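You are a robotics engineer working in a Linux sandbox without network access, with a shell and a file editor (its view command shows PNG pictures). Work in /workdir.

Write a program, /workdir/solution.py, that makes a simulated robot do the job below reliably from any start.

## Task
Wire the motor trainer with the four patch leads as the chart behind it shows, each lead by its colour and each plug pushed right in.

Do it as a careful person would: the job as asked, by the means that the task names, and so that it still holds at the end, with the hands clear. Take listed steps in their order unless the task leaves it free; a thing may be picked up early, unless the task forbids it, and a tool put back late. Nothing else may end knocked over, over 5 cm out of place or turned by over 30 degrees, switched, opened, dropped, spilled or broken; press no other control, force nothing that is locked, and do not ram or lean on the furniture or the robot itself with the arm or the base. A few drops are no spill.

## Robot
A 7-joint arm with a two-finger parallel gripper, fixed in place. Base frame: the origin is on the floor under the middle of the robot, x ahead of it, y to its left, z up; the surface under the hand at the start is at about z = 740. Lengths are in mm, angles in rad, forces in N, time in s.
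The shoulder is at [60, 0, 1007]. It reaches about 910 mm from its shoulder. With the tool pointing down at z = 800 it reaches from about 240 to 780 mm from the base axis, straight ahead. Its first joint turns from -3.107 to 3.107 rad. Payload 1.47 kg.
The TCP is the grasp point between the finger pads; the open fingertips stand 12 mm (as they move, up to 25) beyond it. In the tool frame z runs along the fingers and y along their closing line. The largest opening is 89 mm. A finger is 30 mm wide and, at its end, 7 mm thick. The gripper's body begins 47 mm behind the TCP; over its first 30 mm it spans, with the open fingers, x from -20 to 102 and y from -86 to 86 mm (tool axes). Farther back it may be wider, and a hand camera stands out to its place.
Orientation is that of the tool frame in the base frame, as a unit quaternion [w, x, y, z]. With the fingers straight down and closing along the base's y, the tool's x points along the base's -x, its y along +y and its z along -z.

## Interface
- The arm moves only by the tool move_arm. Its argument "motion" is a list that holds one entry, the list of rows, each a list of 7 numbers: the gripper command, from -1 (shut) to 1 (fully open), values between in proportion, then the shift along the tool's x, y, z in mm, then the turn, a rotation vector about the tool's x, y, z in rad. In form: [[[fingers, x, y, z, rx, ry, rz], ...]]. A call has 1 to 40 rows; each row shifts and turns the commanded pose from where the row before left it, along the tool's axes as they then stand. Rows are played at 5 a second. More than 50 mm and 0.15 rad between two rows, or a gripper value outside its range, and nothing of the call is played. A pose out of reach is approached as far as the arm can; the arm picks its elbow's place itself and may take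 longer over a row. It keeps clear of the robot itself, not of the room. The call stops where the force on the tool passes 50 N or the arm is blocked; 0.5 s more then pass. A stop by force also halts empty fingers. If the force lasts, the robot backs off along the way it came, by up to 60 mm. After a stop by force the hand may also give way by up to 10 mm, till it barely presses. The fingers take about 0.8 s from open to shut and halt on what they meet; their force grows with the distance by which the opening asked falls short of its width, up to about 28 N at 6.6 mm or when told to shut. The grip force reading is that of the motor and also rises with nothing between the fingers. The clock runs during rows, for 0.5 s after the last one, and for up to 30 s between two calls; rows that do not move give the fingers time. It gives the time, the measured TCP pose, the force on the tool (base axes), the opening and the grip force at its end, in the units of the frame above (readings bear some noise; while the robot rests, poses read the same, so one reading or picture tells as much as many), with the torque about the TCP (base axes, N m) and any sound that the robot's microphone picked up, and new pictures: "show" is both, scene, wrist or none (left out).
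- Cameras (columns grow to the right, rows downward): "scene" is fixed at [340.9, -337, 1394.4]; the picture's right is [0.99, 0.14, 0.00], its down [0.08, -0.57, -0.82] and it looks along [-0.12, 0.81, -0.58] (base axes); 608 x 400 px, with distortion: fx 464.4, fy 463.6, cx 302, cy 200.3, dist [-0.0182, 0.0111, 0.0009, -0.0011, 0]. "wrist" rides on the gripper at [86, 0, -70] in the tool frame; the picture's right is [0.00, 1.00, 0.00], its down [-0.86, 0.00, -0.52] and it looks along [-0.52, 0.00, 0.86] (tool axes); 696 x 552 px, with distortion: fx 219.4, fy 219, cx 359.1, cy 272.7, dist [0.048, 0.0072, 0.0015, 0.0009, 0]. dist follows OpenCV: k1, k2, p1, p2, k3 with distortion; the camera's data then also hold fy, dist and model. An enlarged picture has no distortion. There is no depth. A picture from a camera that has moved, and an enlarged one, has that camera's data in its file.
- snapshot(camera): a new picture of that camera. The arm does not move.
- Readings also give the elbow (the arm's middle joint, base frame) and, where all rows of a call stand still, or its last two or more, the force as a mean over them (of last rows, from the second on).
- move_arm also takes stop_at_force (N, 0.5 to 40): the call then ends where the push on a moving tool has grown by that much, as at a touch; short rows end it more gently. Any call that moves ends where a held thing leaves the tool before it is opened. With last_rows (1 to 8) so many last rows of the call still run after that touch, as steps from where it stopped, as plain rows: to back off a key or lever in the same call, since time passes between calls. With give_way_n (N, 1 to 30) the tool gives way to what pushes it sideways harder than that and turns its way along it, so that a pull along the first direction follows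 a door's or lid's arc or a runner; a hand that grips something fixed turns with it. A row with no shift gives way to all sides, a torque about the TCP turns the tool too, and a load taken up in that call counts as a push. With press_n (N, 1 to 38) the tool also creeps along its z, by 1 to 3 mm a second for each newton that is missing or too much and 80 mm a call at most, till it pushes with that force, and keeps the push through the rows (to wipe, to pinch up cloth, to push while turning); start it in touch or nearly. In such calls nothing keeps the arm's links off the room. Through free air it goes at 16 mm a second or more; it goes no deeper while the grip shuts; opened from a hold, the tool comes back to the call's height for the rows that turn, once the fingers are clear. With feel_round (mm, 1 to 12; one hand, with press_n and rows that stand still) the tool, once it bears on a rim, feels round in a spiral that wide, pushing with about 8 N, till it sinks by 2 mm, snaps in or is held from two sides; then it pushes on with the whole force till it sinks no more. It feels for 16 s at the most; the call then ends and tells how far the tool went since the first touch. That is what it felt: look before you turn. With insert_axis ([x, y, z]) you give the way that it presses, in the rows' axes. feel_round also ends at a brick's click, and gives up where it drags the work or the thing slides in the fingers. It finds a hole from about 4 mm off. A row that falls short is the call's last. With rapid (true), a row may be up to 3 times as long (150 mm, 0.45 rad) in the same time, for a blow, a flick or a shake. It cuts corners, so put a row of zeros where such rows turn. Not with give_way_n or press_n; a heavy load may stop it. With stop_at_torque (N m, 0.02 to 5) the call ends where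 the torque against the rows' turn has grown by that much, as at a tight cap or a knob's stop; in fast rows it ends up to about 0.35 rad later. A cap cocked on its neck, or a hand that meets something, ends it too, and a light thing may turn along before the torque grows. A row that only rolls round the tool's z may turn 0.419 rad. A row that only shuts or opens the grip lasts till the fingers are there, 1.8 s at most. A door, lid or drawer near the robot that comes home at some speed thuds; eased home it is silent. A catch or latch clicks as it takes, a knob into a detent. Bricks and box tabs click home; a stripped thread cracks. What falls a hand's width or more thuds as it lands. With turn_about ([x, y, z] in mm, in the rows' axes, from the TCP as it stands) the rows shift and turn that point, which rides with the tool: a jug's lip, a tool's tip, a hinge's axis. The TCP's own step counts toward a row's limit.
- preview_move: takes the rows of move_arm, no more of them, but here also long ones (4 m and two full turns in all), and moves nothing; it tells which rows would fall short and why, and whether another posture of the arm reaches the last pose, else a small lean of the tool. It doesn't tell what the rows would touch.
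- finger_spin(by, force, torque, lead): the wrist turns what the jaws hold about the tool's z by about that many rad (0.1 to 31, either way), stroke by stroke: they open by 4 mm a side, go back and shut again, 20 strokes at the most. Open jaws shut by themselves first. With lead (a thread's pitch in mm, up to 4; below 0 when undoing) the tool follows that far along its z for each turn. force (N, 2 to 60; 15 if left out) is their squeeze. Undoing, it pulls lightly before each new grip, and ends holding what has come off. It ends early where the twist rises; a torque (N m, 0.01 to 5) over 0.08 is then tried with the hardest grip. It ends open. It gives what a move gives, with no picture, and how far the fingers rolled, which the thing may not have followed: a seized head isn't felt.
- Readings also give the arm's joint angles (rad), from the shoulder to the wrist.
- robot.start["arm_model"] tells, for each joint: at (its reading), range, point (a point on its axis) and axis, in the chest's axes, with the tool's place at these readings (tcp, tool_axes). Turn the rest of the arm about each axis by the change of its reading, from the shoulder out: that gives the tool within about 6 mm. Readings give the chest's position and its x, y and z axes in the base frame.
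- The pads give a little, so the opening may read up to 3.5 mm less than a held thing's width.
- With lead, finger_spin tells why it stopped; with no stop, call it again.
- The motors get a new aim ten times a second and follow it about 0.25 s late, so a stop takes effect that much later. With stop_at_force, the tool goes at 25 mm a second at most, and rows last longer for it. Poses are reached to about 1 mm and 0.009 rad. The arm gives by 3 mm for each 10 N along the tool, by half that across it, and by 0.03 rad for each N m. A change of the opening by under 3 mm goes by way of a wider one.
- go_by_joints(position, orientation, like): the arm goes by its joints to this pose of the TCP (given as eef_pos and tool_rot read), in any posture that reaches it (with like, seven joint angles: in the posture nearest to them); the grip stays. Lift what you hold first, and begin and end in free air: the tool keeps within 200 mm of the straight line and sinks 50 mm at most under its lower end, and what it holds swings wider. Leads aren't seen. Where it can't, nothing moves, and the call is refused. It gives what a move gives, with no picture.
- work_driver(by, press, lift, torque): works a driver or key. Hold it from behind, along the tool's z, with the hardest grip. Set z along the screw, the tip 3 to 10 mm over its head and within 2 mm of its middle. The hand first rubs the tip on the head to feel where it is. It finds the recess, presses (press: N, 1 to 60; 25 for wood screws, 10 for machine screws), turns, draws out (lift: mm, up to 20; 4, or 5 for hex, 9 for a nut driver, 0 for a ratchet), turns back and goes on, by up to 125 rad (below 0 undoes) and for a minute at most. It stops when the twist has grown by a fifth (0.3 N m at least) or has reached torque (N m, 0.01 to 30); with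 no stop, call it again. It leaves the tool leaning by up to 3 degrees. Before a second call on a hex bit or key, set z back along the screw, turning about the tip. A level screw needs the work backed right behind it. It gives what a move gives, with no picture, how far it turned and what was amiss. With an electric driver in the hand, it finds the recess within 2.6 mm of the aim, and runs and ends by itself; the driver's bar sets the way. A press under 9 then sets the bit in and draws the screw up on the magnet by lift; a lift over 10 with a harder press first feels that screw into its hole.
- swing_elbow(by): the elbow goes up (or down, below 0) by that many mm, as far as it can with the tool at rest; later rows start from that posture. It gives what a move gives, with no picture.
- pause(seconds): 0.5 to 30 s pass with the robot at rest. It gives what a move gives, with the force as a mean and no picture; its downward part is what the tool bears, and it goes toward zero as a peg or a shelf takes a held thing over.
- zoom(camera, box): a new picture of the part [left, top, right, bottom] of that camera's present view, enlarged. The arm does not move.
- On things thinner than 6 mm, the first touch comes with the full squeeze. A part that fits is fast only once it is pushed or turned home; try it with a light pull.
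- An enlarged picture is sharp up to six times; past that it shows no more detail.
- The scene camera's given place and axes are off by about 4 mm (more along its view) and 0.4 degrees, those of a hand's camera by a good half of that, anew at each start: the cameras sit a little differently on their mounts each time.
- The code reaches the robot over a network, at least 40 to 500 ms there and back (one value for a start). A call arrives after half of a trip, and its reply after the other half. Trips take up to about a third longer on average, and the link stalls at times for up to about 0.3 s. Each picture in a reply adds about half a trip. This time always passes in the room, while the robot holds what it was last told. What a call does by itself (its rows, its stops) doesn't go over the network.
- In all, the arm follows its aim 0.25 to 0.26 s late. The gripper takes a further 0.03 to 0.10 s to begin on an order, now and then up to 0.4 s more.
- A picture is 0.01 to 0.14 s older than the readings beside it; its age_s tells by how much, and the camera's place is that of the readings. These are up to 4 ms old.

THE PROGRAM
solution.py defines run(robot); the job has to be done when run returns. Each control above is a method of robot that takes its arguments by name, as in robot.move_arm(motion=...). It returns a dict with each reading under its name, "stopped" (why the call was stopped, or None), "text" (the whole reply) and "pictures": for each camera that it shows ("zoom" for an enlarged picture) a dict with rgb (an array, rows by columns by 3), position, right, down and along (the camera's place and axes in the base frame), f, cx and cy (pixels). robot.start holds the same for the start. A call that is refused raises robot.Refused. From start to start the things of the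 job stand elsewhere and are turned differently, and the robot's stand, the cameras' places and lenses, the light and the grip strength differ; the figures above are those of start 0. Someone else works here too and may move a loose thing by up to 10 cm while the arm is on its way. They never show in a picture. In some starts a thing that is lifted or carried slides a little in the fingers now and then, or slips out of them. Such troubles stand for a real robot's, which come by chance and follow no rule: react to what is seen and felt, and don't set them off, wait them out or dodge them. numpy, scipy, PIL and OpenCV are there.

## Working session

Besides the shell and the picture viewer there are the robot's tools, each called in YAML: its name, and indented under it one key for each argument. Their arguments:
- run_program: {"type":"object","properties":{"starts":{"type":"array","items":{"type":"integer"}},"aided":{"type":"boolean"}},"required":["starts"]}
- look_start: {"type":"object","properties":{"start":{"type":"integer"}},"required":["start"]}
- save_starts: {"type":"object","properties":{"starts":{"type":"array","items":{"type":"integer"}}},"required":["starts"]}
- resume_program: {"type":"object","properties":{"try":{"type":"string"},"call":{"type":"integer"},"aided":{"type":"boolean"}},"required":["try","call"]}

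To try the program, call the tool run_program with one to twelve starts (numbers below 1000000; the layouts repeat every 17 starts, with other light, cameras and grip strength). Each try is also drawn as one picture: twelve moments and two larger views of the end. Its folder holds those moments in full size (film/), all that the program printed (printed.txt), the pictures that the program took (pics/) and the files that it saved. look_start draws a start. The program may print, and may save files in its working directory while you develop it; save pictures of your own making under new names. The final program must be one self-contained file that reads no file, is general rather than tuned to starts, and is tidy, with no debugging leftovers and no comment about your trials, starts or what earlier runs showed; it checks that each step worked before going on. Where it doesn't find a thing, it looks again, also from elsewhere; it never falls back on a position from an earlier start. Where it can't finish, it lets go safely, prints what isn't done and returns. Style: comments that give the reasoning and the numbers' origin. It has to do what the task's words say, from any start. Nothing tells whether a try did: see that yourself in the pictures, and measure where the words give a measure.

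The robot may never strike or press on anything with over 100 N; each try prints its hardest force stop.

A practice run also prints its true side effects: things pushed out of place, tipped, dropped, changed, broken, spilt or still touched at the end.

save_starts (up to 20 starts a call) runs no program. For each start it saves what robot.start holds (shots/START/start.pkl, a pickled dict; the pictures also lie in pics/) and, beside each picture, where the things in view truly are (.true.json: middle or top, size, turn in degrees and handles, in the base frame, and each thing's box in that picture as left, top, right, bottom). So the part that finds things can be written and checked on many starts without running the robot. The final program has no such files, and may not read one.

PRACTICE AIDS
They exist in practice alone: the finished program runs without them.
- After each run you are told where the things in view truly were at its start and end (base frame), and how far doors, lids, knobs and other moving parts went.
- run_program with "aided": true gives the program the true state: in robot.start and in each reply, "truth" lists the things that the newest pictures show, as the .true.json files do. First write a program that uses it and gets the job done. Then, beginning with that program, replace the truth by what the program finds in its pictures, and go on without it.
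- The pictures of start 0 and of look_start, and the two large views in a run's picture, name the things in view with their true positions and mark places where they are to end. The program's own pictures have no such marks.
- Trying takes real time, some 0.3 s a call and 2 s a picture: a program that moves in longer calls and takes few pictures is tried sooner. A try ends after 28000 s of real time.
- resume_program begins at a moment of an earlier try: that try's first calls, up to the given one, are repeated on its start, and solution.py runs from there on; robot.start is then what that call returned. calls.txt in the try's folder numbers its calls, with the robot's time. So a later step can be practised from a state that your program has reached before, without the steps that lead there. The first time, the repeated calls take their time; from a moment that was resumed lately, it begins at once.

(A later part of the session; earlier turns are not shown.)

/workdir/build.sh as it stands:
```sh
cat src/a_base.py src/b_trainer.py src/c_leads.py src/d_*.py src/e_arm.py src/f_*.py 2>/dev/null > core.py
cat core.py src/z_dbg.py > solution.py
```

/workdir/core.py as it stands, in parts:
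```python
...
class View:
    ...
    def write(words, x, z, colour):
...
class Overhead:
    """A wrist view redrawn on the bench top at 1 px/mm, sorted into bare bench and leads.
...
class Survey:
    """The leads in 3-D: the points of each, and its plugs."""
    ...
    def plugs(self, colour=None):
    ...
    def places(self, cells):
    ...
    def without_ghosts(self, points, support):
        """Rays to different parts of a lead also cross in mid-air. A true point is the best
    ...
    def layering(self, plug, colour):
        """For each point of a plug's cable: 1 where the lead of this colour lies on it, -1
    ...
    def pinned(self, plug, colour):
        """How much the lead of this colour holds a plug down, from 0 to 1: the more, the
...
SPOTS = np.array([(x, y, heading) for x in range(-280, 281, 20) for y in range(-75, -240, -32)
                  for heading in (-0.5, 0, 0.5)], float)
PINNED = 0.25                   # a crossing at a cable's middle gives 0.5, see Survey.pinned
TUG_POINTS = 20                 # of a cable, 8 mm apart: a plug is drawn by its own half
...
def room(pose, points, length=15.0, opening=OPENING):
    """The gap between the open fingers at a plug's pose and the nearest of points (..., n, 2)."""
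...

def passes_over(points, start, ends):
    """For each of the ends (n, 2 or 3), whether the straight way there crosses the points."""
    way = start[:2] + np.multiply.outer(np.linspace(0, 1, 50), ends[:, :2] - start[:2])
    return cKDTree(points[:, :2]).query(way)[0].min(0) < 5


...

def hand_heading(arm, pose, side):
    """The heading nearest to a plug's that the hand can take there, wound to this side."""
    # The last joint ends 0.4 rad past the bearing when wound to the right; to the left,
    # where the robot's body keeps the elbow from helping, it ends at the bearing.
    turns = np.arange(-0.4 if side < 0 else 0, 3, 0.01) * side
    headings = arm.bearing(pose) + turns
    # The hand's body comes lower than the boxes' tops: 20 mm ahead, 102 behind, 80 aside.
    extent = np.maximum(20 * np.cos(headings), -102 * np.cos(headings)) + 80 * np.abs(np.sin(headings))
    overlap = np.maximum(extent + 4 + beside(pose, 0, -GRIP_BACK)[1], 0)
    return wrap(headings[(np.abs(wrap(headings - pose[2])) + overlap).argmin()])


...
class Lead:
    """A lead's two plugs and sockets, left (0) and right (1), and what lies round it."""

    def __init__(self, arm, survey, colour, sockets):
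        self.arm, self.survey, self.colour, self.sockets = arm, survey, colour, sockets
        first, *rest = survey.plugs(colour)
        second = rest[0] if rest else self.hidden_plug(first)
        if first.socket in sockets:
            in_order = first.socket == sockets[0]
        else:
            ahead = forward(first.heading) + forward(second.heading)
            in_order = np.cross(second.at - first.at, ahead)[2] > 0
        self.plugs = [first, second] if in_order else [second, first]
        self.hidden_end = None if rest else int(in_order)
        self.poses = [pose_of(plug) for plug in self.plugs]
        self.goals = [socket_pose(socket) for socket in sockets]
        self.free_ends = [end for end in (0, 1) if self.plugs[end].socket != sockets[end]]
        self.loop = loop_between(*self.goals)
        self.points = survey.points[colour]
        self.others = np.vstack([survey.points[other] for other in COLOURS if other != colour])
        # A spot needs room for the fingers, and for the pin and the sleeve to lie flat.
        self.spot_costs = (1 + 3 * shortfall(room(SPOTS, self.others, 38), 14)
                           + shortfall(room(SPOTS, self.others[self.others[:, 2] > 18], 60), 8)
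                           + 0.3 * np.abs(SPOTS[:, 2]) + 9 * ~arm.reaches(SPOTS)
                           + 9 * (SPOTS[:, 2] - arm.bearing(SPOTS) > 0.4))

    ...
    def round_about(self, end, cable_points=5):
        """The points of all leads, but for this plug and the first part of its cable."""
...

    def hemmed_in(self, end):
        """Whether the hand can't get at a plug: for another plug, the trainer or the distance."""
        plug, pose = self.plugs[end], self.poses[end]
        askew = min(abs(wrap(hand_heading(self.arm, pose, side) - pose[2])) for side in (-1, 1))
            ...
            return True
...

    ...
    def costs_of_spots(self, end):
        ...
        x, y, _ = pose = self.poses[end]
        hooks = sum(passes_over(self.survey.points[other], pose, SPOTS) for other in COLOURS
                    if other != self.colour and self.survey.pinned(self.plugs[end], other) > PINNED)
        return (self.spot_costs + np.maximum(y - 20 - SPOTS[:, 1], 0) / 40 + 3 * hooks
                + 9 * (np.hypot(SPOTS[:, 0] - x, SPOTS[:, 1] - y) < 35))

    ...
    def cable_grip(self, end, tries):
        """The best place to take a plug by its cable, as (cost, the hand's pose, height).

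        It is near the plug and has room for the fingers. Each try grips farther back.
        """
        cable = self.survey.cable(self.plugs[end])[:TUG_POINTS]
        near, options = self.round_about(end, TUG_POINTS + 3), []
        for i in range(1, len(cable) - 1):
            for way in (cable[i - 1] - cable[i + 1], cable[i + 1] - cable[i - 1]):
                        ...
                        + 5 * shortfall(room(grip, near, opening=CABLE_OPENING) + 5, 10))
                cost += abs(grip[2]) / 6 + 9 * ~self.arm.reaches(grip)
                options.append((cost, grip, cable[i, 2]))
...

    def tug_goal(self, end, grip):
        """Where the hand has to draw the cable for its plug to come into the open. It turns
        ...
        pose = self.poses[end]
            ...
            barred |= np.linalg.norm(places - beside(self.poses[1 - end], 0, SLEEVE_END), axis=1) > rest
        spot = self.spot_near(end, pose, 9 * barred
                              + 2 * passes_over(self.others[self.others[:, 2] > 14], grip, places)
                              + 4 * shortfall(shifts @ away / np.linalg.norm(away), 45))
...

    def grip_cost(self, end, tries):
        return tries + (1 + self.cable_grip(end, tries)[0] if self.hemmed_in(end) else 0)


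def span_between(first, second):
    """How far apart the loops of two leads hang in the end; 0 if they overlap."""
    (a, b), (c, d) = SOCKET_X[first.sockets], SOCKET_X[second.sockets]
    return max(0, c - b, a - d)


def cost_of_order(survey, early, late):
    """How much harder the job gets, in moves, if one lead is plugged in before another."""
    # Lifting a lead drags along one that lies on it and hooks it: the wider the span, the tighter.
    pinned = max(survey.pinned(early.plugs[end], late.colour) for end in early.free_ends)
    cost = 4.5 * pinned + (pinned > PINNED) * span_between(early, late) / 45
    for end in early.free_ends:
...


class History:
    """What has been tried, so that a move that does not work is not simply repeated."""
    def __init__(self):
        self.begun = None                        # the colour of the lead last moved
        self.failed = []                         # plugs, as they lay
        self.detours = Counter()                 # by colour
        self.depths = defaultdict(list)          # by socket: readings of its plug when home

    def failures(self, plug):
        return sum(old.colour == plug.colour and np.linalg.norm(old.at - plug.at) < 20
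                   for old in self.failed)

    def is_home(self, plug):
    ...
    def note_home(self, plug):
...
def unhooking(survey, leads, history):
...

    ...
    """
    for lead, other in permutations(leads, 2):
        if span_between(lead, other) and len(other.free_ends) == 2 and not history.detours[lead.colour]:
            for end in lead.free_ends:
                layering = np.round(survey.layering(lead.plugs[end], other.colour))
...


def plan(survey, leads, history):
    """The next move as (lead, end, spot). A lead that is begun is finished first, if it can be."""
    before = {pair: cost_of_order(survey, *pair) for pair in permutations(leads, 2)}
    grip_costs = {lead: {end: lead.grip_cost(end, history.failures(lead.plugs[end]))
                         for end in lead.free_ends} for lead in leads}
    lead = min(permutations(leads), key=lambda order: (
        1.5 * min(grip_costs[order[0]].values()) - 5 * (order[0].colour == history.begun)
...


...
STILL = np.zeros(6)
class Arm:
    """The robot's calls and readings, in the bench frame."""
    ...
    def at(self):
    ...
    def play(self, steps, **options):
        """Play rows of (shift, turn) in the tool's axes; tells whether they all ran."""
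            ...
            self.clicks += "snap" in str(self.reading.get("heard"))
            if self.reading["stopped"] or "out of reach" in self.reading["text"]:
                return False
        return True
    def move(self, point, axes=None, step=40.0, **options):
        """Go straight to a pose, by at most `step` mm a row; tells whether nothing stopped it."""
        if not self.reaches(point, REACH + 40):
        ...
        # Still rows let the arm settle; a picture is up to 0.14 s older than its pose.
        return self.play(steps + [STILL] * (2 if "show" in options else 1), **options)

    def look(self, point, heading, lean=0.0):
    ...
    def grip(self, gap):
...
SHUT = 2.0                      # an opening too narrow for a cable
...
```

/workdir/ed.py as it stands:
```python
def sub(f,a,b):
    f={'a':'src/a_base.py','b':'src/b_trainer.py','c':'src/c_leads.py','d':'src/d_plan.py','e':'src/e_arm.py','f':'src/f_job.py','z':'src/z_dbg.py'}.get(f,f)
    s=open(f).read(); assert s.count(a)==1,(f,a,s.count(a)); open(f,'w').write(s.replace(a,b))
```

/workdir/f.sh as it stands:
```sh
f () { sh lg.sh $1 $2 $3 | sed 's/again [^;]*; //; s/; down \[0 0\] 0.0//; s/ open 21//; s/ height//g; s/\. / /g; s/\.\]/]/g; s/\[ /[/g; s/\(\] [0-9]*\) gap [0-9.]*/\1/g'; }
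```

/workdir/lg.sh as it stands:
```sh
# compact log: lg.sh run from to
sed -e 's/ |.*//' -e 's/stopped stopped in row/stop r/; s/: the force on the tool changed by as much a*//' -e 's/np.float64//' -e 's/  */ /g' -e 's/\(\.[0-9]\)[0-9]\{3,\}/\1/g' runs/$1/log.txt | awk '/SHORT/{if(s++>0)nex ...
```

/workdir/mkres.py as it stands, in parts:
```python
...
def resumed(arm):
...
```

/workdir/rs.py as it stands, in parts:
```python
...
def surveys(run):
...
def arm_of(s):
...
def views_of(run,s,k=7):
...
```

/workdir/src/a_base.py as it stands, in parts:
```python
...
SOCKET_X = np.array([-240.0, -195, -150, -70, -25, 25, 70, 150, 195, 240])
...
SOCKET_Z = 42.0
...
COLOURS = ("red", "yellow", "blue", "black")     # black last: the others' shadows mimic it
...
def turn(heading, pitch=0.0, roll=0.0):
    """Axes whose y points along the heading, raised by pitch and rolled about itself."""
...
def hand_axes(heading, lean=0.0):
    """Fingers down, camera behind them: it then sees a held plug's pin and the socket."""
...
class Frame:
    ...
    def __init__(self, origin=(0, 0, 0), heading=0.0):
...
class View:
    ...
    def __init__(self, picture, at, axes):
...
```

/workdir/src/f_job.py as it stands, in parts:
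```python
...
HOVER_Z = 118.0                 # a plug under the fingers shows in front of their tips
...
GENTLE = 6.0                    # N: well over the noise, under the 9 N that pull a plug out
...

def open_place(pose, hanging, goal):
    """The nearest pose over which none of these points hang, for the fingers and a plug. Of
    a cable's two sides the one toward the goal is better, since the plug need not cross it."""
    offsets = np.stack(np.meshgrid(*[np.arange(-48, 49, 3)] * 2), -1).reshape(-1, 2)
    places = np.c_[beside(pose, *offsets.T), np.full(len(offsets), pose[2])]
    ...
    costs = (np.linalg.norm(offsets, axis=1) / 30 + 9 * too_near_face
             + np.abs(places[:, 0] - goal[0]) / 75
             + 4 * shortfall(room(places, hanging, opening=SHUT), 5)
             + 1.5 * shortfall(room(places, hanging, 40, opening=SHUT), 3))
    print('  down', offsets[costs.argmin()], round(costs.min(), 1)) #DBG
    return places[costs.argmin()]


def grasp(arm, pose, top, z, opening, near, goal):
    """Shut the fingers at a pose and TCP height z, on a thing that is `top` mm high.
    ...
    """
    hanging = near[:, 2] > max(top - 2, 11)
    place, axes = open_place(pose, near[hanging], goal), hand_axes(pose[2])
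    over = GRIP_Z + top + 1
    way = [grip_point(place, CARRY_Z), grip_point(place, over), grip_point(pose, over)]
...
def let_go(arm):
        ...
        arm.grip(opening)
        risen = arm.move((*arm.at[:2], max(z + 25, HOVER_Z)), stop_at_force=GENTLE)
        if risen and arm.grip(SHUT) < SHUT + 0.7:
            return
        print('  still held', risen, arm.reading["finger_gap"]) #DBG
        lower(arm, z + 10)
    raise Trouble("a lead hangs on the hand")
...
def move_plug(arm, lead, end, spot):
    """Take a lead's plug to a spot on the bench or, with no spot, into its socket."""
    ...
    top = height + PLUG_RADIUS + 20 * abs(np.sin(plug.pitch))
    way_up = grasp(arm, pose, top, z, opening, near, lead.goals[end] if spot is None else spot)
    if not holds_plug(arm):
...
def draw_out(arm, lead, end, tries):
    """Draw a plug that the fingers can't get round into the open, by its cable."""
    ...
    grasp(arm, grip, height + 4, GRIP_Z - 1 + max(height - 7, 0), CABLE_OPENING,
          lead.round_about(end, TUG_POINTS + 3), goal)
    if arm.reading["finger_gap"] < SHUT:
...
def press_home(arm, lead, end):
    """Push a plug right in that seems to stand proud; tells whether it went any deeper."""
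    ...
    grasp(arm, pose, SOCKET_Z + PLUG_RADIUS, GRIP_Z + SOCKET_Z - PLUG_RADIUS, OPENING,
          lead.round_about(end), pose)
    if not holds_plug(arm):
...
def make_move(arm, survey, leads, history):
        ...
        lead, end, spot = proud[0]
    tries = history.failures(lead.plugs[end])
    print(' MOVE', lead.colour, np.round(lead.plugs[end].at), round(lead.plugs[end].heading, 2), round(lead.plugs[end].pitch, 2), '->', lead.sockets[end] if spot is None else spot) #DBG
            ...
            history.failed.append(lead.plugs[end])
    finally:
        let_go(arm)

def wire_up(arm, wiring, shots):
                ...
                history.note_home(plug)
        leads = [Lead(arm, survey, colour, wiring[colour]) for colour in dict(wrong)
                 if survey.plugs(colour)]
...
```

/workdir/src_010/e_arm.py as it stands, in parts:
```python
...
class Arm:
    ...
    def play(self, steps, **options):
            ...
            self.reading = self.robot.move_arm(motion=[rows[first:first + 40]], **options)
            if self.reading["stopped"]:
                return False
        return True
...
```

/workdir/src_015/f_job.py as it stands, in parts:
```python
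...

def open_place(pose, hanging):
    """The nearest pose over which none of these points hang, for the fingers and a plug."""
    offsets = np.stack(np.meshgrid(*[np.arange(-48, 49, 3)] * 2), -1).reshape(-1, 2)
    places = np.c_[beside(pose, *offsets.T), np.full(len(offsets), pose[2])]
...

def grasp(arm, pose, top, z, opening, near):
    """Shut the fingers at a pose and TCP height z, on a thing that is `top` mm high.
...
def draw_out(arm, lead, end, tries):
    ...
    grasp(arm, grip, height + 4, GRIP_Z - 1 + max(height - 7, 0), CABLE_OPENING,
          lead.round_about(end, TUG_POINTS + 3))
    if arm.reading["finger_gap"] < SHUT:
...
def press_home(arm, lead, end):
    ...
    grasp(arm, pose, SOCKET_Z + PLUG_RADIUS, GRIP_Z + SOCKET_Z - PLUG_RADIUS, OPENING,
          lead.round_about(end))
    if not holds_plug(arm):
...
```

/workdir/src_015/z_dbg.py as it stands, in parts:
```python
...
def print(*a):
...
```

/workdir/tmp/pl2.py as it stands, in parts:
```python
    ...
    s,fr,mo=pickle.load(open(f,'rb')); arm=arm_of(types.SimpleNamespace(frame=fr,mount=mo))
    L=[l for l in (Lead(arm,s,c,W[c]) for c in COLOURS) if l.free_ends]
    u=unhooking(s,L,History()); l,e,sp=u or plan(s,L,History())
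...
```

View /workdir/tmp/m.png

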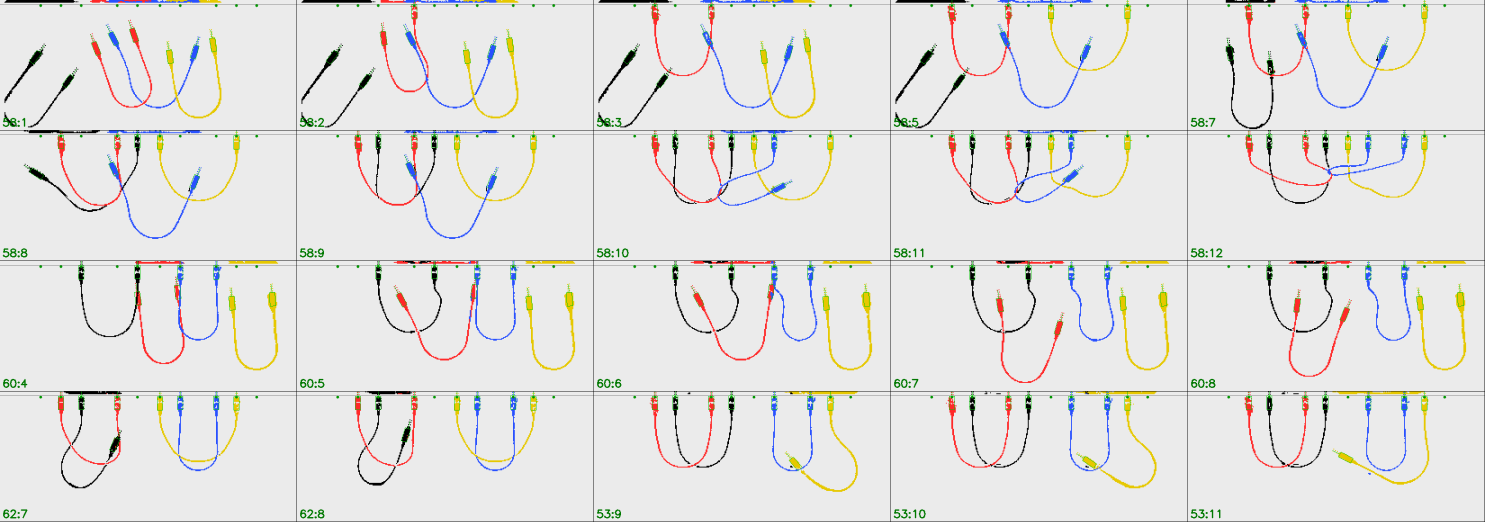

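```bash
cd /workdir && grep -B2 "still held" runs/017*/log.txt | cut -c6-150; cat > tmp/b1.py <<'E'
def run(robot):
    arm=resumed(Arm(robot)); arm.side=-1
    print('gap',arm.reading['finger_gap'],arm.reading['grasp_force'])
    for i in range(2):
        arm.play([STILL]*2,show='wrist'); print('gap',arm.reading['finger_gap'],arm.reading['grasp_force'])
    for i in range(6):
        print(arm.grip(21),arm.grip(SHUT))
E
python mkres.py 017_start60 tmp/b1.py
```

```text
017_start53/log.txt-[458 c187]   push [-0.4 17.6  0.7] 1
017_start53/log.txt-[459 c189]   SHORT [ 1.1  1.4  1.   0.3 -0.9  1.6 -2.5]
017_start53/log.txt:[461 c189]   still held False 20.5
017_start53/log.txt-[463 c192]   SHORT [ 1.1  1.3  0.7  0.4 -0.7  1.6 -2.5]
017_start53/log.txt:[465 c192]   still held False 44.6

017_start53/log.txt-[591 c247]   room 8.6 z 25.5 open 15
017_start53/log.txt-[601 c253]   gap 3.1 z 27.6
017_start53/log.txt:[616 c259]   still held True 2.8

017_start58/log.txt-[180 c70]   push [-1.3 19.4  1.6] 1
017_start58/log.txt-[181 c72]   SHORT [ 1.1  1.3  0.8  0.4 -0.8  1.6 -2.5]
017_start58/log.txt:[184 c72]   still held False 20.7

017_start58/log.txt-[675 c277]   touch [-0.5  1.4 -0.1]
017_start58/log.txt-[678 c278]   push [-0.7 19.6 -0.8] 1
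017_start58/log.txt:[685 c281]   still held True 2.9

017_start60/log.txt-[345 c152]   room 14.7 z 25.5 open 15
017_start60/log.txt-[354 c157]   gap 3.3 z 25.0
017_start60/log.txt:[368 c163]   still held True 2.8
```

resume_program:
  try: "017_start60"
  call: 163

```text
start 60: the program ran to its end; ended at 387 s after 15 calls; force stops 0; side effects: none; picture: runs/018_start60/film.png
truly, at the start (base frame, mm): red patch lead middle [262.0, 408.0, 743.0]; red patch plug middle [288.0, 514.0, 746.0], turned -38.0 degrees; red patch plug middle [361.0, 461.0, 746.0], turned -40.0 degrees; black patch lead middle [153.0, 531.0, 743.0]; black patch plug middle [203.0, 629.0, 746.0], turned -51.0 degrees; black patch plug middle [260.0, 560.0, 746.0], turned -51.0 degrees; yellow patch lead middle [399.0, 252.0, 743.0]; yellow patch plug middle [429.0, 358.0, 746.0], turned -40.0 degrees; yellow patch plug middle [498.0, 301.0, 746.0], turned -40.0 degrees; blue patch lead middle [287.0, 396.0, 744.0]; blue patch plug middle [328.0, 498.0, 746.0], turned -45.0 degrees; blue patch plug middle [391.0, 434.0, 746.0], turned -46.0 degrees; servo carton middle [559.0, 202.0, 750.0], turned -41.0 degrees; pocket multimeter middle [488.0, 132.0, 748.0], turned 43.0 degrees; jumper wire carton middle [626.0, 270.0, 748.0], turned -48.0 degrees; brown kit box inner wall middle [637.0, 131.0, 741.0], turned to -0.0 degrees (shut 90.0, open 0.0)
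truly, at the end (base frame, mm): red patch lead middle [181.0, 428.0, 743.0]; red patch plug middle [232.0, 549.0, 746.0], turned -36.0 degrees; red patch plug middle [289.0, 420.0, 746.0], turned -61.0 degrees; black patch lead middle [226.0, 527.0, 763.0]; black patch plug middle [240.0, 643.0, 782.0], turned -45.0 degrees; black patch plug middle [328.0, 555.0, 782.0], turned -46.0 degrees; yellow patch lead middle [399.0, 252.0, 743.0]; yellow patch plug middle [429.0, 358.0, 746.0], turned -40.0 degrees; yellow patch plug middle [498.0, 301.0, 746.0], turned -40.0 degrees; blue patch lead middle [363.0, 382.0, 775.0]; blue patch plug middle [395.0, 487.0, 782.0], turned -45.0 degrees; blue patch plug middle [452.0, 431.0, 782.0], turned -45.0 degrees; pocket multimeter middle [488.0, 132.0, 748.0], turned 43.0 degrees; servo carton middle [559.0, 202.0, 750.0], turned -41.0 degrees; wiring chart middle [503.0, 694.0, 915.0], turned -45.0 degrees; jumper wire carton middle [626.0, 270.0, 748.0], turned -48.0 degrees
truly, parts that move: brown kit box inner wall turns from 90 (shut) to 0 (open) degrees: -0 at the start, -0 to -0 on the way, -0 at the end
gap 2.6 0.2; gap 2.6 0.1; gap 2.6 0.0; 20.9 1.1; 20.9 1.5; 20.3 0.8; 20.5 2.2; 21.3 2.0; 21.0 2.3 END 0
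```

```bash
cd /workdir && for r in $(ls runs | grep -E '^01[457]'); do . ./f.sh; f $r 0 30 | grep -E 'room -' | grep -v tug | sed "s/.*MOVE/${r#0}/; s/inhand \(\[[^]]*\]\).*push.*\] \([01]\)/\1 OK\2/; s/stop r [0-9] [^;]*;/s/g" | cut -c1-170; done | grep -v 15_start43.*blue
```

```text
14_start34 red [-25 -92 5] 0.06 -0.04 -> [-100 -75 0]; down [12 -6] 0.4; room -13.0 z 30.5 open 18; gap 12.3 z 30.2
14_start34 yellow [137 -66 6] -0.02 0.01 -> 5; down [-3 0] 0.1; room -10.0 z 30.5 open 18; gap 12.1 z 30.0; [0.5 9.8 -23.8] OK1
14_start36 red [-21 -103 5] -0.12 -0.04 -> [-100 -75 0]; down [6 0] 0.2; room -7.9 z 30.5 open 18; gap 11.9 z 30.3
14_start36 red [66 -112 5] -0.62 -0.02 -> 3; down [-21 -18] 0.9; room -14.2 z 30.5 open 18; gap 11.6 z 30.1; [0.3 7.1 -24.2] OK1
14_start36 yellow [123 -154 6] 0.77 -0.0 -> 5; down [0 45] 1.5; room -13.0 z 30.5 open 32; s stop r 2: the held thing left the tool; the commande [3.0, 2.2, 0.4]; gap 0.1
14_start36 yellow [44 -134 6] 1.03 -0.0 -> 5; room -0.1 z 30.5 open 35; gap 11.9 z 30.8; [-0.4 10.9 -25 ] OK1
14_start37 black [-211 -133 5] -0.53 -0.03 -> [-120 -75 -0.5]; down [-3 -6] 0.2; room -3.1 z 30.5 open 18; gap 12.1 z 30.3
14_start38 yellow [99 -70 5] 0.15 -0.03 -> 5; down [18 0] 0.6; room -12.1 z 30.5 open 18; gap 11.9 z 30.8; [0.3 8.3 -24 ] OK1
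14_start39 black [-179 -122 4] 0.29 0.01 -> [-40 -139 -0.5]; down [-21 0] 0.7; room -14.6 z 30.5 open 18; gap 12.1 z 28.8
15_start40 red [-23 -104 5] -0.02 -0.04 -> [-100 -75 0.5]; down [9 0] 0.3; room -8.2 z 30.5 open 18; gap 11.9 z 31.4
15_start40 blue [24 -95 5] 0.56 -0.03 -> 6; room -9.3 z 30.5 open 18; gap 11.9 z 30.9; [-0.6 5.7 -24.6] OK1
15_start40 yellow [115 -73 6] 0.04 -0.0 -> 5; room -5.7 z 30.5 open 18; gap 12.1 z 30.6; [0.4 7.6 -25.2] OK1
15_start41 blue [54 -127 4] -0.97 -0.03 -> [120 -75 -0.5]; down [0 -36] 1.2; room -7.4 z 30.5 open 18; gap 11.7 z 31.8
15_start42 yellow [115 -138 5] -0.67 0.0 -> 5; down [6 -9] 0.4; room -3.0 z 30.5 open 18; gap 12.2 z 30.5; [-0 14.6 -24.5] OK1
15_start42 yellow [188 -113 6] -0.86 0.01 -> 8; down [6 3] 0.2; room -2.8 z 30.5 open 18; gap 12.0 z 30.6; [0.6 8.8 -24.3] OK1
15_start43 red [-24 -73 5] 0.13 -0.04 -> [-100 -75 0.5]; down [15 -9] 0.6; room -14.3 z 30.5 open 18; gap 12.1 z 32.2
15_start44 red [-171 -168 5] 1.11 0.01 -> 1; room -9.4 z 30.5 open 26; gap 12.2 z 31.2; [0 9.6 -25.7] OK1
15_start44 yellow [117 -73 6] 0.05 0.0 -> 5; room -1.7 z 30.5 open 18; gap 11.8 z 31.1; [-0.3 8.3 -25.3] OK1
15_start45 black [-76 -107 5] -0.44 -0.04 -> 4; down [-15 -12] 0.6; room -14.5 z 30.5 open 18; s black lead: something lies under the fingertips
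15_start46 red [-39 -81 5] -0.05 -0.02 -> [-100 -75 0.5]; down [-9 3] 0.3; room -12.0 z 30.5 open 18; gap 11.6 z 29.1
15_start46 blue [-6 -57 5] 0.51 -0.01 -> 6; down [6 -12] 0.4; room -8.8 z 30.5 open 18; gap 12.1 z 31.5; [-0.6 9.1 -25.1] OK1
15_start47 red [70 -107 6] -0.54 -0.09 -> 3; down [0 3] 0.1; room -9.9 z 30.5 open 18; gap 12.1 z 30.3; [0.2 7.8 -23.2] OK1
15_start47 yellow [236 -167 5] -0.78 0.0 -> 8; room -8.3 z 30.5 open 18; gap 12.0 z 28.1; [0.1 9.1 -21.5] OK1
15_start47 blue [43 -129 4] -0.14 -0.04 -> 7; down [-9 -18] 0.7; room -2.9 z 30.5 open 18; gap 12.0 z 28.2; [0.6 9.8 -21.5] OK1
15_start47 blue [-12 -80 5] 0.67 -0.02 -> 6; room -8.3 z 30.5 open 25; gap 12.2 z 30.9; [0.4 9.1 -24.7] OK1
15_start47 black [-191 -63 5] 0.0 -0.03 -> 2; down [15 3] 0.5; room -14.0 z 30.5 open 18; gap 12.1 z 33.7; [0.3 6.5 -27.6] OK1
15_start47 black [-94 -55 4] 0.21 -0.02 -> 4; down [-12 0] 0.4; room -1.2 z 30.5 open 18; gap 12.1 z 30.1; [0.1 8.7 -24.5] OK1
15_start49 red [-11 -147 6] 0.11 -0.01 -> [-100 -75 0.5]; down [21 -6] 0.7; room -14.1 z 30.5 open 18; gap 12.0 z 29.6
15_start49 red [78 -124 6] -0.44 -0.01 -> 3; room -2.3 z 30.5 open 18; gap 11.7 z 30.5; [0.3 8.8 -24.5] OK1
15_start50 black [-53 -88 7] -0.28 -0.24 -> 4; down [6 6] 0.3; room -14.9 z 30.5 open 18; s black lead: something lies under the fingertips
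15_start50 black [-58 -97 6] -0.32 -0.19 -> 4; down [3 0] 0.1; room -13.0 z 30.5 open 18; gap 11.9 z 30.3; [-0.3 10.3 -23.2] OK1
17_start53 red [-21 -103 5] -0.12 -0.03 -> [-100 -75 0.5]; down [6 0] 1.3; room -8.6 z 30.5 open 18; gap 12.0 z 30.1
17_start53 red [70 -111 5] -0.39 -0.02 -> 3; down [-24 -9] 2.4; room -14.8 z 30.5 open 18; gap 12.0 z 30.0; [0.1 8.4 -24.3] OK1
17_start53 yellow [118 -150 5] 0.72 -0.0 -> 5; down [-6 39] 2.3; room -8.5 z 30.5 open 29; s s s yellow lead: something lies under the fingertips
17_start58 yellow [144 -84 5] -0.42 0.0 -> 8; down [0 0] 0.7; room -8.0 z 30.5 open 18; gap 12.0 z 30.4; [-0.1 8.3 -24.7] OK1
17_start58 black [-148 -138 4] 0.09 -0.01 -> 4; down [18 30] 2.6; room -13.0 z 30.5 open 18; gap 12.0 z 30.4; [-0.2 9.7 -23.7] OK1
17_start58 blue [-78 -75 5] 0.42 -0.03 -> 6; down [-18 6] 2.9; room -14.5 z 30.5 open 18; gap 12.0 z 30.5; [-0.7 8.8 -24.5] OK1
17_start58 blue [79 -118 5] -1.09 0.0 -> 7; down [48 -24] 2.7; room -13.4 z 30.5 open 18; s s s blue lead: something lies under the fingertips
17_start58 blue [71 -91 6] -0.86 -0.01 -> 7; down [42 12] 2.0; room -3.8 z 30.5 open 18; gap 13.1 z 31.1; [-0.2 8.1 -24.1] OK1; still held True 2.9
17_start60 red [-24 -73 5] 0.13 -0.02 -> [-100 -75 0.5]; down [-27 6] 1.6; room -14.1 z 30.5 open 18; gap 12.0 z 29.6
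17_start60 red [63 -57 5] -0.15 -0.02 -> 3; down [-21 -6] 2.2; room -13.4 z 30.5 open 18; s s s s s red lead: something lies under the fingertips
17_start60 yellow [120 -73 5] 0.11 -0.01 -> 5; down [-15 -21] 2.1; room -14.2 z 30.5 open 18; gap 12.1 z 29.8; [0.4 6.9 -24 ] OK1
17_start62 black [-76 -108 5] -0.39 -0.04 -> 4; down [30 12] 1.3; room -14.7 z 30.5 open 18; gap 0.0 z 30.3; black lead: the fingers did not close on the plug
17_start62 black [-89 -86 5] -0.3 -0.02 -> 4; down [-15 3] 1.5; room -14.5 z 30.5 open 18; s gap 12.1 z 30.0; [0 18 -23.3] OK1
17_start67 yellow [117 -75 6] 0.04 0.01 -> 5; down [0 0] 1.2; room -0.2 z 30.5 open 18; gap 11.8 z 30.2; [0.2 8.1 -23.6] OK1
```

```bash
cd /workdir && python - <<'E'
from ed import sub
s=open('src/f_job.py').read()
a=s.index('def open_place'); b=s.index('def grasp'); op=s[a:b]
open('src/f_job.py','w').write(s[:a]+s[b:])
op=op.replace('''def open_place(pose, hanging, goal):
    """The nearest pose over which none of these points hang, for the fingers and a plug. Of
    a cable's two sides the one toward the goal is better, since the plug need not cross it."""
''','''def open_place(pose, hanging):
    """The nearest pose over which none of these points hang, for the fingers and a plug."""
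''').replace('''             + np.abs(places[:, 0] - goal[0]) / 75
''','').replace("    print('  down', offsets[costs.argmin()], round(costs.min(), 1)) #DBG\n",'')
sub('d','def passes_over(',op+'def passes_over(')
sub('f','def grasp(arm, pose, top, z, opening, near, goal):','def grasp(arm, pose, top, z, opening, near):')
sub('f','''    hanging = near[:, 2] > max(top - 2, 11)
    place, axes = open_place(pose, near[hanging], goal), hand_axes(pose[2])
''','''    hanging = near[:, 2] > max(top - 2, HANGING_Z)
    place, axes = open_place(pose, near[hanging]), hand_axes(pose[2])
    print('  down', np.round((place - pose) @ turn(pose[2]))[:2].astype(int)) #DBG
''')
sub('f','near, lead.goals[end] if spot is None else spot)','near)')
sub('f','TUG_POINTS + 3), goal)','TUG_POINTS + 3))')
sub('f','lead.round_about(end), pose)','lead.round_about(end))')
sub('f','''        risen = arm.move((*arm.at[:2], max(z + 25, HOVER_Z)), stop_at_force=GENTLE)
        if risen and arm.grip(SHUT) < SHUT + 0.7:
            return
''','''        risen = arm.move((*arm.at[:2], max(z + 25, HOVER_Z)), stop_at_force=GENTLE)
        if risen and arm.grip(0) < SHUT:
            arm.gap = SHUT
            return
''')
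sub('e','''            if self.reading["stopped"] or "out of reach" in self.reading["text"]:
''','''            if self.reading["stopped"]:
''')
sub('e','''        return self.play(steps + [STILL] * (2 if "show" in options else 1), **options)
''','''        ran = self.play(steps + [STILL] * (2 if "show" in options else 1), **options)
        if ran and np.linalg.norm(self.at - point) > 4: print('  miss', np.round(self.at - point, 1)) #DBG
        return ran and np.linalg.norm(self.at - point) < 15       # at full stretch it falls short
''')
sub('e','tells whether nothing stopped it."""','tells whether it got there."""')
sub('d','''PINNED = 0.25 ''','''HANGING_Z = 11.0                # higher than a cable that lies across another
PINNED = 0.25 ''')
sub('d','''def span_between(first, second):
    """How far apart the loops of two leads hang in the end; 0 if they overlap."""
    (a, b), (c, d) = SOCKET_X[first.sockets], SOCKET_X[second.sockets]
    return max(0, c - b, a - d)


''','')
sub('d','''def hand_heading(''','''def cost_of_hook(sockets, other_sockets):
    """Two leads that are hooked together end up the tauter, the farther apart they belong."""
    (left, right), (other_left, other_right) = SOCKET_X[sockets], SOCKET_X[other_sockets]
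    return max(0, other_left - right, left - other_right) / 45


def hand_heading(''')
sub('d','''    # Lifting a lead drags along one that lies on it and hooks it: the wider the span, the tighter.
''','''    # Lifting a lead drags along one that lies on it, and hooks it.
''')
sub('d','span_between(early, late) / 45','cost_of_hook(early.sockets, late.sockets)')
sub('d','''        if span_between(lead, other) and len(other.free_ends) == 2 and not history.detours[lead.colour]:
''','''        if (cost_of_hook(lead.sockets, other.sockets) and len(other.free_ends) == 2
                and not history.detours[lead.colour]):
''')
sub('d','''    def __init__(self, arm, survey, colour, sockets):
        self.arm, self.survey, self.colour, self.sockets = arm, survey, colour, sockets
''','''    def __init__(self, arm, survey, colour, wiring):
        self.arm, self.survey, self.colour, self.wiring = arm, survey, colour, wiring
        self.sockets = sockets = wiring[colour]
''')
sub('f','Lead(arm, survey, colour, wiring[colour])','Lead(arm, survey, colour, wiring)')
sub('d','''    def hemmed_in(self, end):''','''    def on_top(self, end):
        """The colours of the leads that lie on a plug's cable."""
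        return [other for other in COLOURS
                if other != self.colour and self.survey.pinned(self.plugs[end], other) > PINNED]

    def hook_costs(self, end, places):
        """The cost of carrying a plug to its socket from each of the places, over such leads."""
        return sum((passes_over(self.survey.points[other], self.goals[end], places)
                    * cost_of_hook(self.sockets, self.wiring[other]) for other in self.on_top(end)),
                   np.zeros(len(places)))

    def hemmed_in(self, end):''')
sub('d','''SPOTS) for other in COLOURS
                    if other != self.colour and self.survey.pinned(self.plugs[end], other) > PINNED)
''','''SPOTS) for other in self.on_top(end))
''')
sub('d','''        It is near the plug and has room for the fingers. Each try grips farther back.
        """
        cable = self.survey.cable(self.plugs[end])[:TUG_POINTS]
        near, options = self.round_about(end, TUG_POINTS + 3), []
''','''        It is near the plug, but past a lead that the plug would hook, and has room for the
        fingers. Each try grips farther back.
        """
        plug = self.plugs[end]
        cable = self.survey.cable(plug)[:TUG_POINTS]
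        near, options = self.round_about(end, TUG_POINTS + 3), []
        hook = self.hook_costs(end, plug.at[None])[0]
        crossing = max((np.argmax(self.survey.layering(plug, other) > PINNED)
                        for other in self.on_top(end)
                        if cost_of_hook(self.sockets, self.wiring[other])), default=0)
''')
sub('d','''                cost += abs(grip[2]) / 6 + 9''','''                cost += abs(grip[2]) / 6 + hook * (i <= crossing) + 9''')
sub('d','''9 * barred
''','''9 * barred + self.hook_costs(end, SPOTS)
''')
sub('d','''    def grip_cost(self, end, tries):
        return tries + (1 + self.cable_grip(end, tries)[0] if self.hemmed_in(end) else 0)
''','''    def body_grip_cost(self, end):
        """Hanging cables are easily eased aside by 15 mm, but not where they leave a sleeve."""
        pose, near = self.poses[end], self.round_about(end)
        push = np.linalg.norm(open_place(pose, near[near[:, 2] > HANGING_Z]) - pose)
        stiff = near[(near[:, 2] > SOCKET_Z - 12) & (near[:, 1] > -62)]
        return (max(push - 15, 0) / 8 + 2.5 * (room(pose, stiff) < -4) + 5 * self.hemmed_in(end)
                + self.hook_costs(end, pose[None])[0])

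    def best_grip(self, end, history):
        """(cost, whether by its cable) of the better way to take hold of a plug."""
        plug = self.plugs[end]
        by_body, by_cable = history.failures(plug, False), history.failures(plug, True)
        if plug.socket is not None:
            return 2 * by_body, False
        return min((self.body_grip_cost(end) + 2 * by_body, False),
                   (1.2 + self.cable_grip(end, by_cable)[0] + 2 * by_cable, True))
''')
sub('d','''        self.failed = []                         # plugs, as they lay
''','''        self.failed = []                         # (plug as it lay, whether taken by its cable)
''')
sub('d','''    def failures(self, plug):
        return sum(old.colour == plug.colour and np.linalg.norm(old.at - plug.at) < 20
                   for old in self.failed)
''','''    def failures(self, plug, by_cable):
        return sum(old.colour == plug.colour and np.linalg.norm(old.at - plug.at) < 20
                   for old, way in self.failed if way == by_cable)
''')
sub('d','''    grip_costs = {lead: {end: lead.grip_cost(end, history.failures(lead.plugs[end]))
                         for end in lead.free_ends} for lead in leads}
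''','''    grip_costs = {lead: {end: lead.best_grip(end, history)[0] for end in lead.free_ends}
                  for lead in leads}
''')
s=open('src/f_job.py').read()
a=s.index('    tries = history.failures(lead.plugs[end])'); b=s.index('    finally:\n        let_go')
s=s[:a]+'''    plug, by_cable = lead.plugs[end], lead.best_grip(end, history)[1]
    print(' MOVE', lead.colour, np.round(lead.plugs[end].at), round(lead.plugs[end].heading, 2), round(lead.plugs[end].pitch, 2), '->', lead.sockets[end] if spot is None else spot) #DBG
    # A failure counts only while the plug lies there, so it can be noted beforehand.
    tries = history.failures(plug, by_cable)
    history.failed.append((plug, by_cable))
    try:
        if not unplugged:
            if not press_home(arm, lead, end):
                history.depths.pop(plug.socket)                # it was home, and only looks proud
                history.note_home(plug)
        elif by_cable:
            draw_out(arm, lead, end, tries)
        else:
            move_plug(arm, lead, end, spot)
            history.failed.pop()
            history.detours[lead.colour] += spot is not None
    except (Trouble, arm.robot.Refused) as trouble:
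        print(f"{lead.colour} lead: {trouble}")
'''+s[b:]
open('src/f_job.py','w').write(s)
E
sed -i 's/Lead(arm,s,c,W\[c\])/Lead(arm,s,c,W)/' tmp/pl.py tmp/pl2.py
cat > tmp/pl.py <<'E'
import sys; sys.path.insert(0,'.')
from rs import *
import time
W=dict(red=[1,3],black=[2,4],yellow=[5,8],blue=[6,7])
for a in sys.argv[1:]:
    run,i=a.split(':'); S=surveys(run)[int(i)]; s=Survey([Overhead(v) for v in views_of(run,S)]); arm=arm_of(S); t=time.time()
    L=[l for l in (Lead(arm,s,c,W) for c in COLOURS) if l.free_ends]
    l,e,sp=plan(s,L,History()); print(run,i,l.colour,e,sp,round(time.time()-t,1),'s',' '.join(f'{a.colour[:3]}<{b.colour[:3]}:{cost_of_order(s,a,b):.1f}' for a,b in permutations(L,2) if cost_of_order(s,a,b)>0))
    for l in L:
        for e in l.free_ends:
            c=l.body_grip_cost(e)
            if c>.5: print('   ',l.colour,np.round(l.poses[e],1),round(c,1),*[np.round(v,1) for v in (*l.cable_grip(e,0),l.tug_goal(e,l.cable_grip(e,0)[1]))])
E
sed -i 's/s\/; down \\\[0 0\\\] 0.0\/\//s\/; down \\[0 0\\]\/\//' f.sh
sh build.sh; python tmp/pl.py 017_start58:3 017_start58:5 017_start58:10 017_start60:2 017_start60:4 017_start53:9 017_start53:5 017_start62:7
```

```text
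017_start58 3 yellow 0 None 1.4 s yel<blu:0.4 blu<yel:5.5 bla<blu:2.1
    blue [-78.4 -74.9   0.5] 5.5 0.4 [ -53.7 -128.8    0.4] 3.9 [   4.7 -160.9    0.4]
017_start58 5 black 0 [-260.   -75.     0.5] 1.2 s blu<bla:3.0 bla<blu:2.1
    blue [-77.9 -75.2   0.4] 5.3 0.4 [ -54.5 -131.4    0.3] 3.8 [   3.5 -163.2    0.4]
017_start58 10 blue 1 None 0.7 s 
    blue [  79.2 -117.7   -1.1] 4.8 0.3 [  41.2 -137.8   -1.1] 6.5 [  41.9 -223.1   -1.1]
017_start60 2 black 0 None 1.2 s red<bla:2.7 yel<red:2.1 bla<red:1.5
    red [ 64.6 -59.    0.1] 5.6 1.1 [  75.8 -183.    -0.2] 2.4 [  31.2 -231.    -0.2]
017_start60 4 red 0 [-100.   -75.     0.5] 1.1 s yel<red:2.1
    red [ 64.6 -58.8   0.1] 5.6 1.1 [  75.8 -183.1   -0.2] 2.5 [  31.2 -231.2   -0.2]
017_start53 9 yellow 0 None 0.6 s 
    yellow [ 117.7 -150.5    0.7] 2.5 0.6 [ 154.3 -188.1   -2.2] 4.3 [  56.6 -176.7   -2.2]
017_start53 5 red 0 [-100.   -75.     0.5] 1.0 s yel<red:3.1
    red [  68.7 -114.6   -0.1] 3.9 0.3 [  61.3 -175.4   -0.2] 3.2 [  12.6 -231.8   -0.1]
017_start62 7 black 1 None 0.7 s 
```

```bash
cd /workdir && cat > tmp/cc.py <<'E'
import sys; sys.path.insert(0,'.')
from rs import *
from scipy.sparse.csgraph import connected_components
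from collections import Counter
H=defaultdict(list)
for run in sorted(os.listdir('runs')):
    if run[:3] not in('015','017'): continue
    for i,S in enumerate(surveys(run)):
        for c,P in S.points.items():
            if len(P)<2: continue
            T=cKDTree(P); n,l=connected_components(T.sparse_distance_matrix(T,12))
            for k in range(n):
                Q=P[l==k]
                if len(Q)<200 and len(Q)!=8:
                    d=min(np.linalg.norm(Q.mean(0)-p.at) for p in S.loose+list(S.plugged.values()) if p.colour!=c)
                    H[c,d<25].append(len(Q))
for k,v in H.items(): print(k,len(v),np.histogram(v,[0,10,20,30,40,60,100,200])[0])
E
python tmp/cc.py
```

```text
('red', np.False_) 23 [ 5 13  5  0  0  0  0]
('black', np.True_) 46 [32 10  0  2  2  0  0]
('blue', np.True_) 15 [7 3 0 2 0 3 0]
('yellow', np.False_) 16 [ 1  4  0  0  1  0 10]
('black', np.False_) 57 [10  5  2  3 10 13 14]
('blue', np.False_) 32 [13  6  3  0  1  5  4]
('yellow', np.True_) 4 [2 1 0 0 0 1 0]
('red', np.True_) 13 [6 2 2 1 1 0 1]
```

```bash
cd /workdir && python - <<'E'
from ed import sub
sub('a','from scipy.spatial import cKDTree','from scipy.sparse.csgraph import connected_components\nfrom scipy.spatial import cKDTree')
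sub('c','''        return points[cKDTree(points).query_ball_point(points, 8, return_length=True) >= 4]
''','''        points = points[cKDTree(points).query_ball_point(points, 8, return_length=True) >= 4]
        # Specks smaller than a centimetre of cable are shadows.
        tree = cKDTree(points)
        parts = connected_components(tree.sparse_distance_matrix(tree, 12, output_type="coo_matrix"))[1]
        return points[np.bincount(parts)[parts] >= 20]
''')
E
sh build.sh; python - <<'E'
import sys; sys.path.insert(0,'/workdir')
from core import *
s=Survey.__new__(Survey); s.views=[]
print(s.without_ghosts(np.zeros((0,3)),np.zeros(0)))
E
python tmp/pl.py 017_start58:5
```

```text
[]
017_start58 5 blue 0 None 1.5 s bla<blu:2.1
    blue [-77.9 -75.2   0.4] 5.3 0.4 [ -54.5 -131.4    0.3] 3.8 [   3.5 -163.2    0.4]
```

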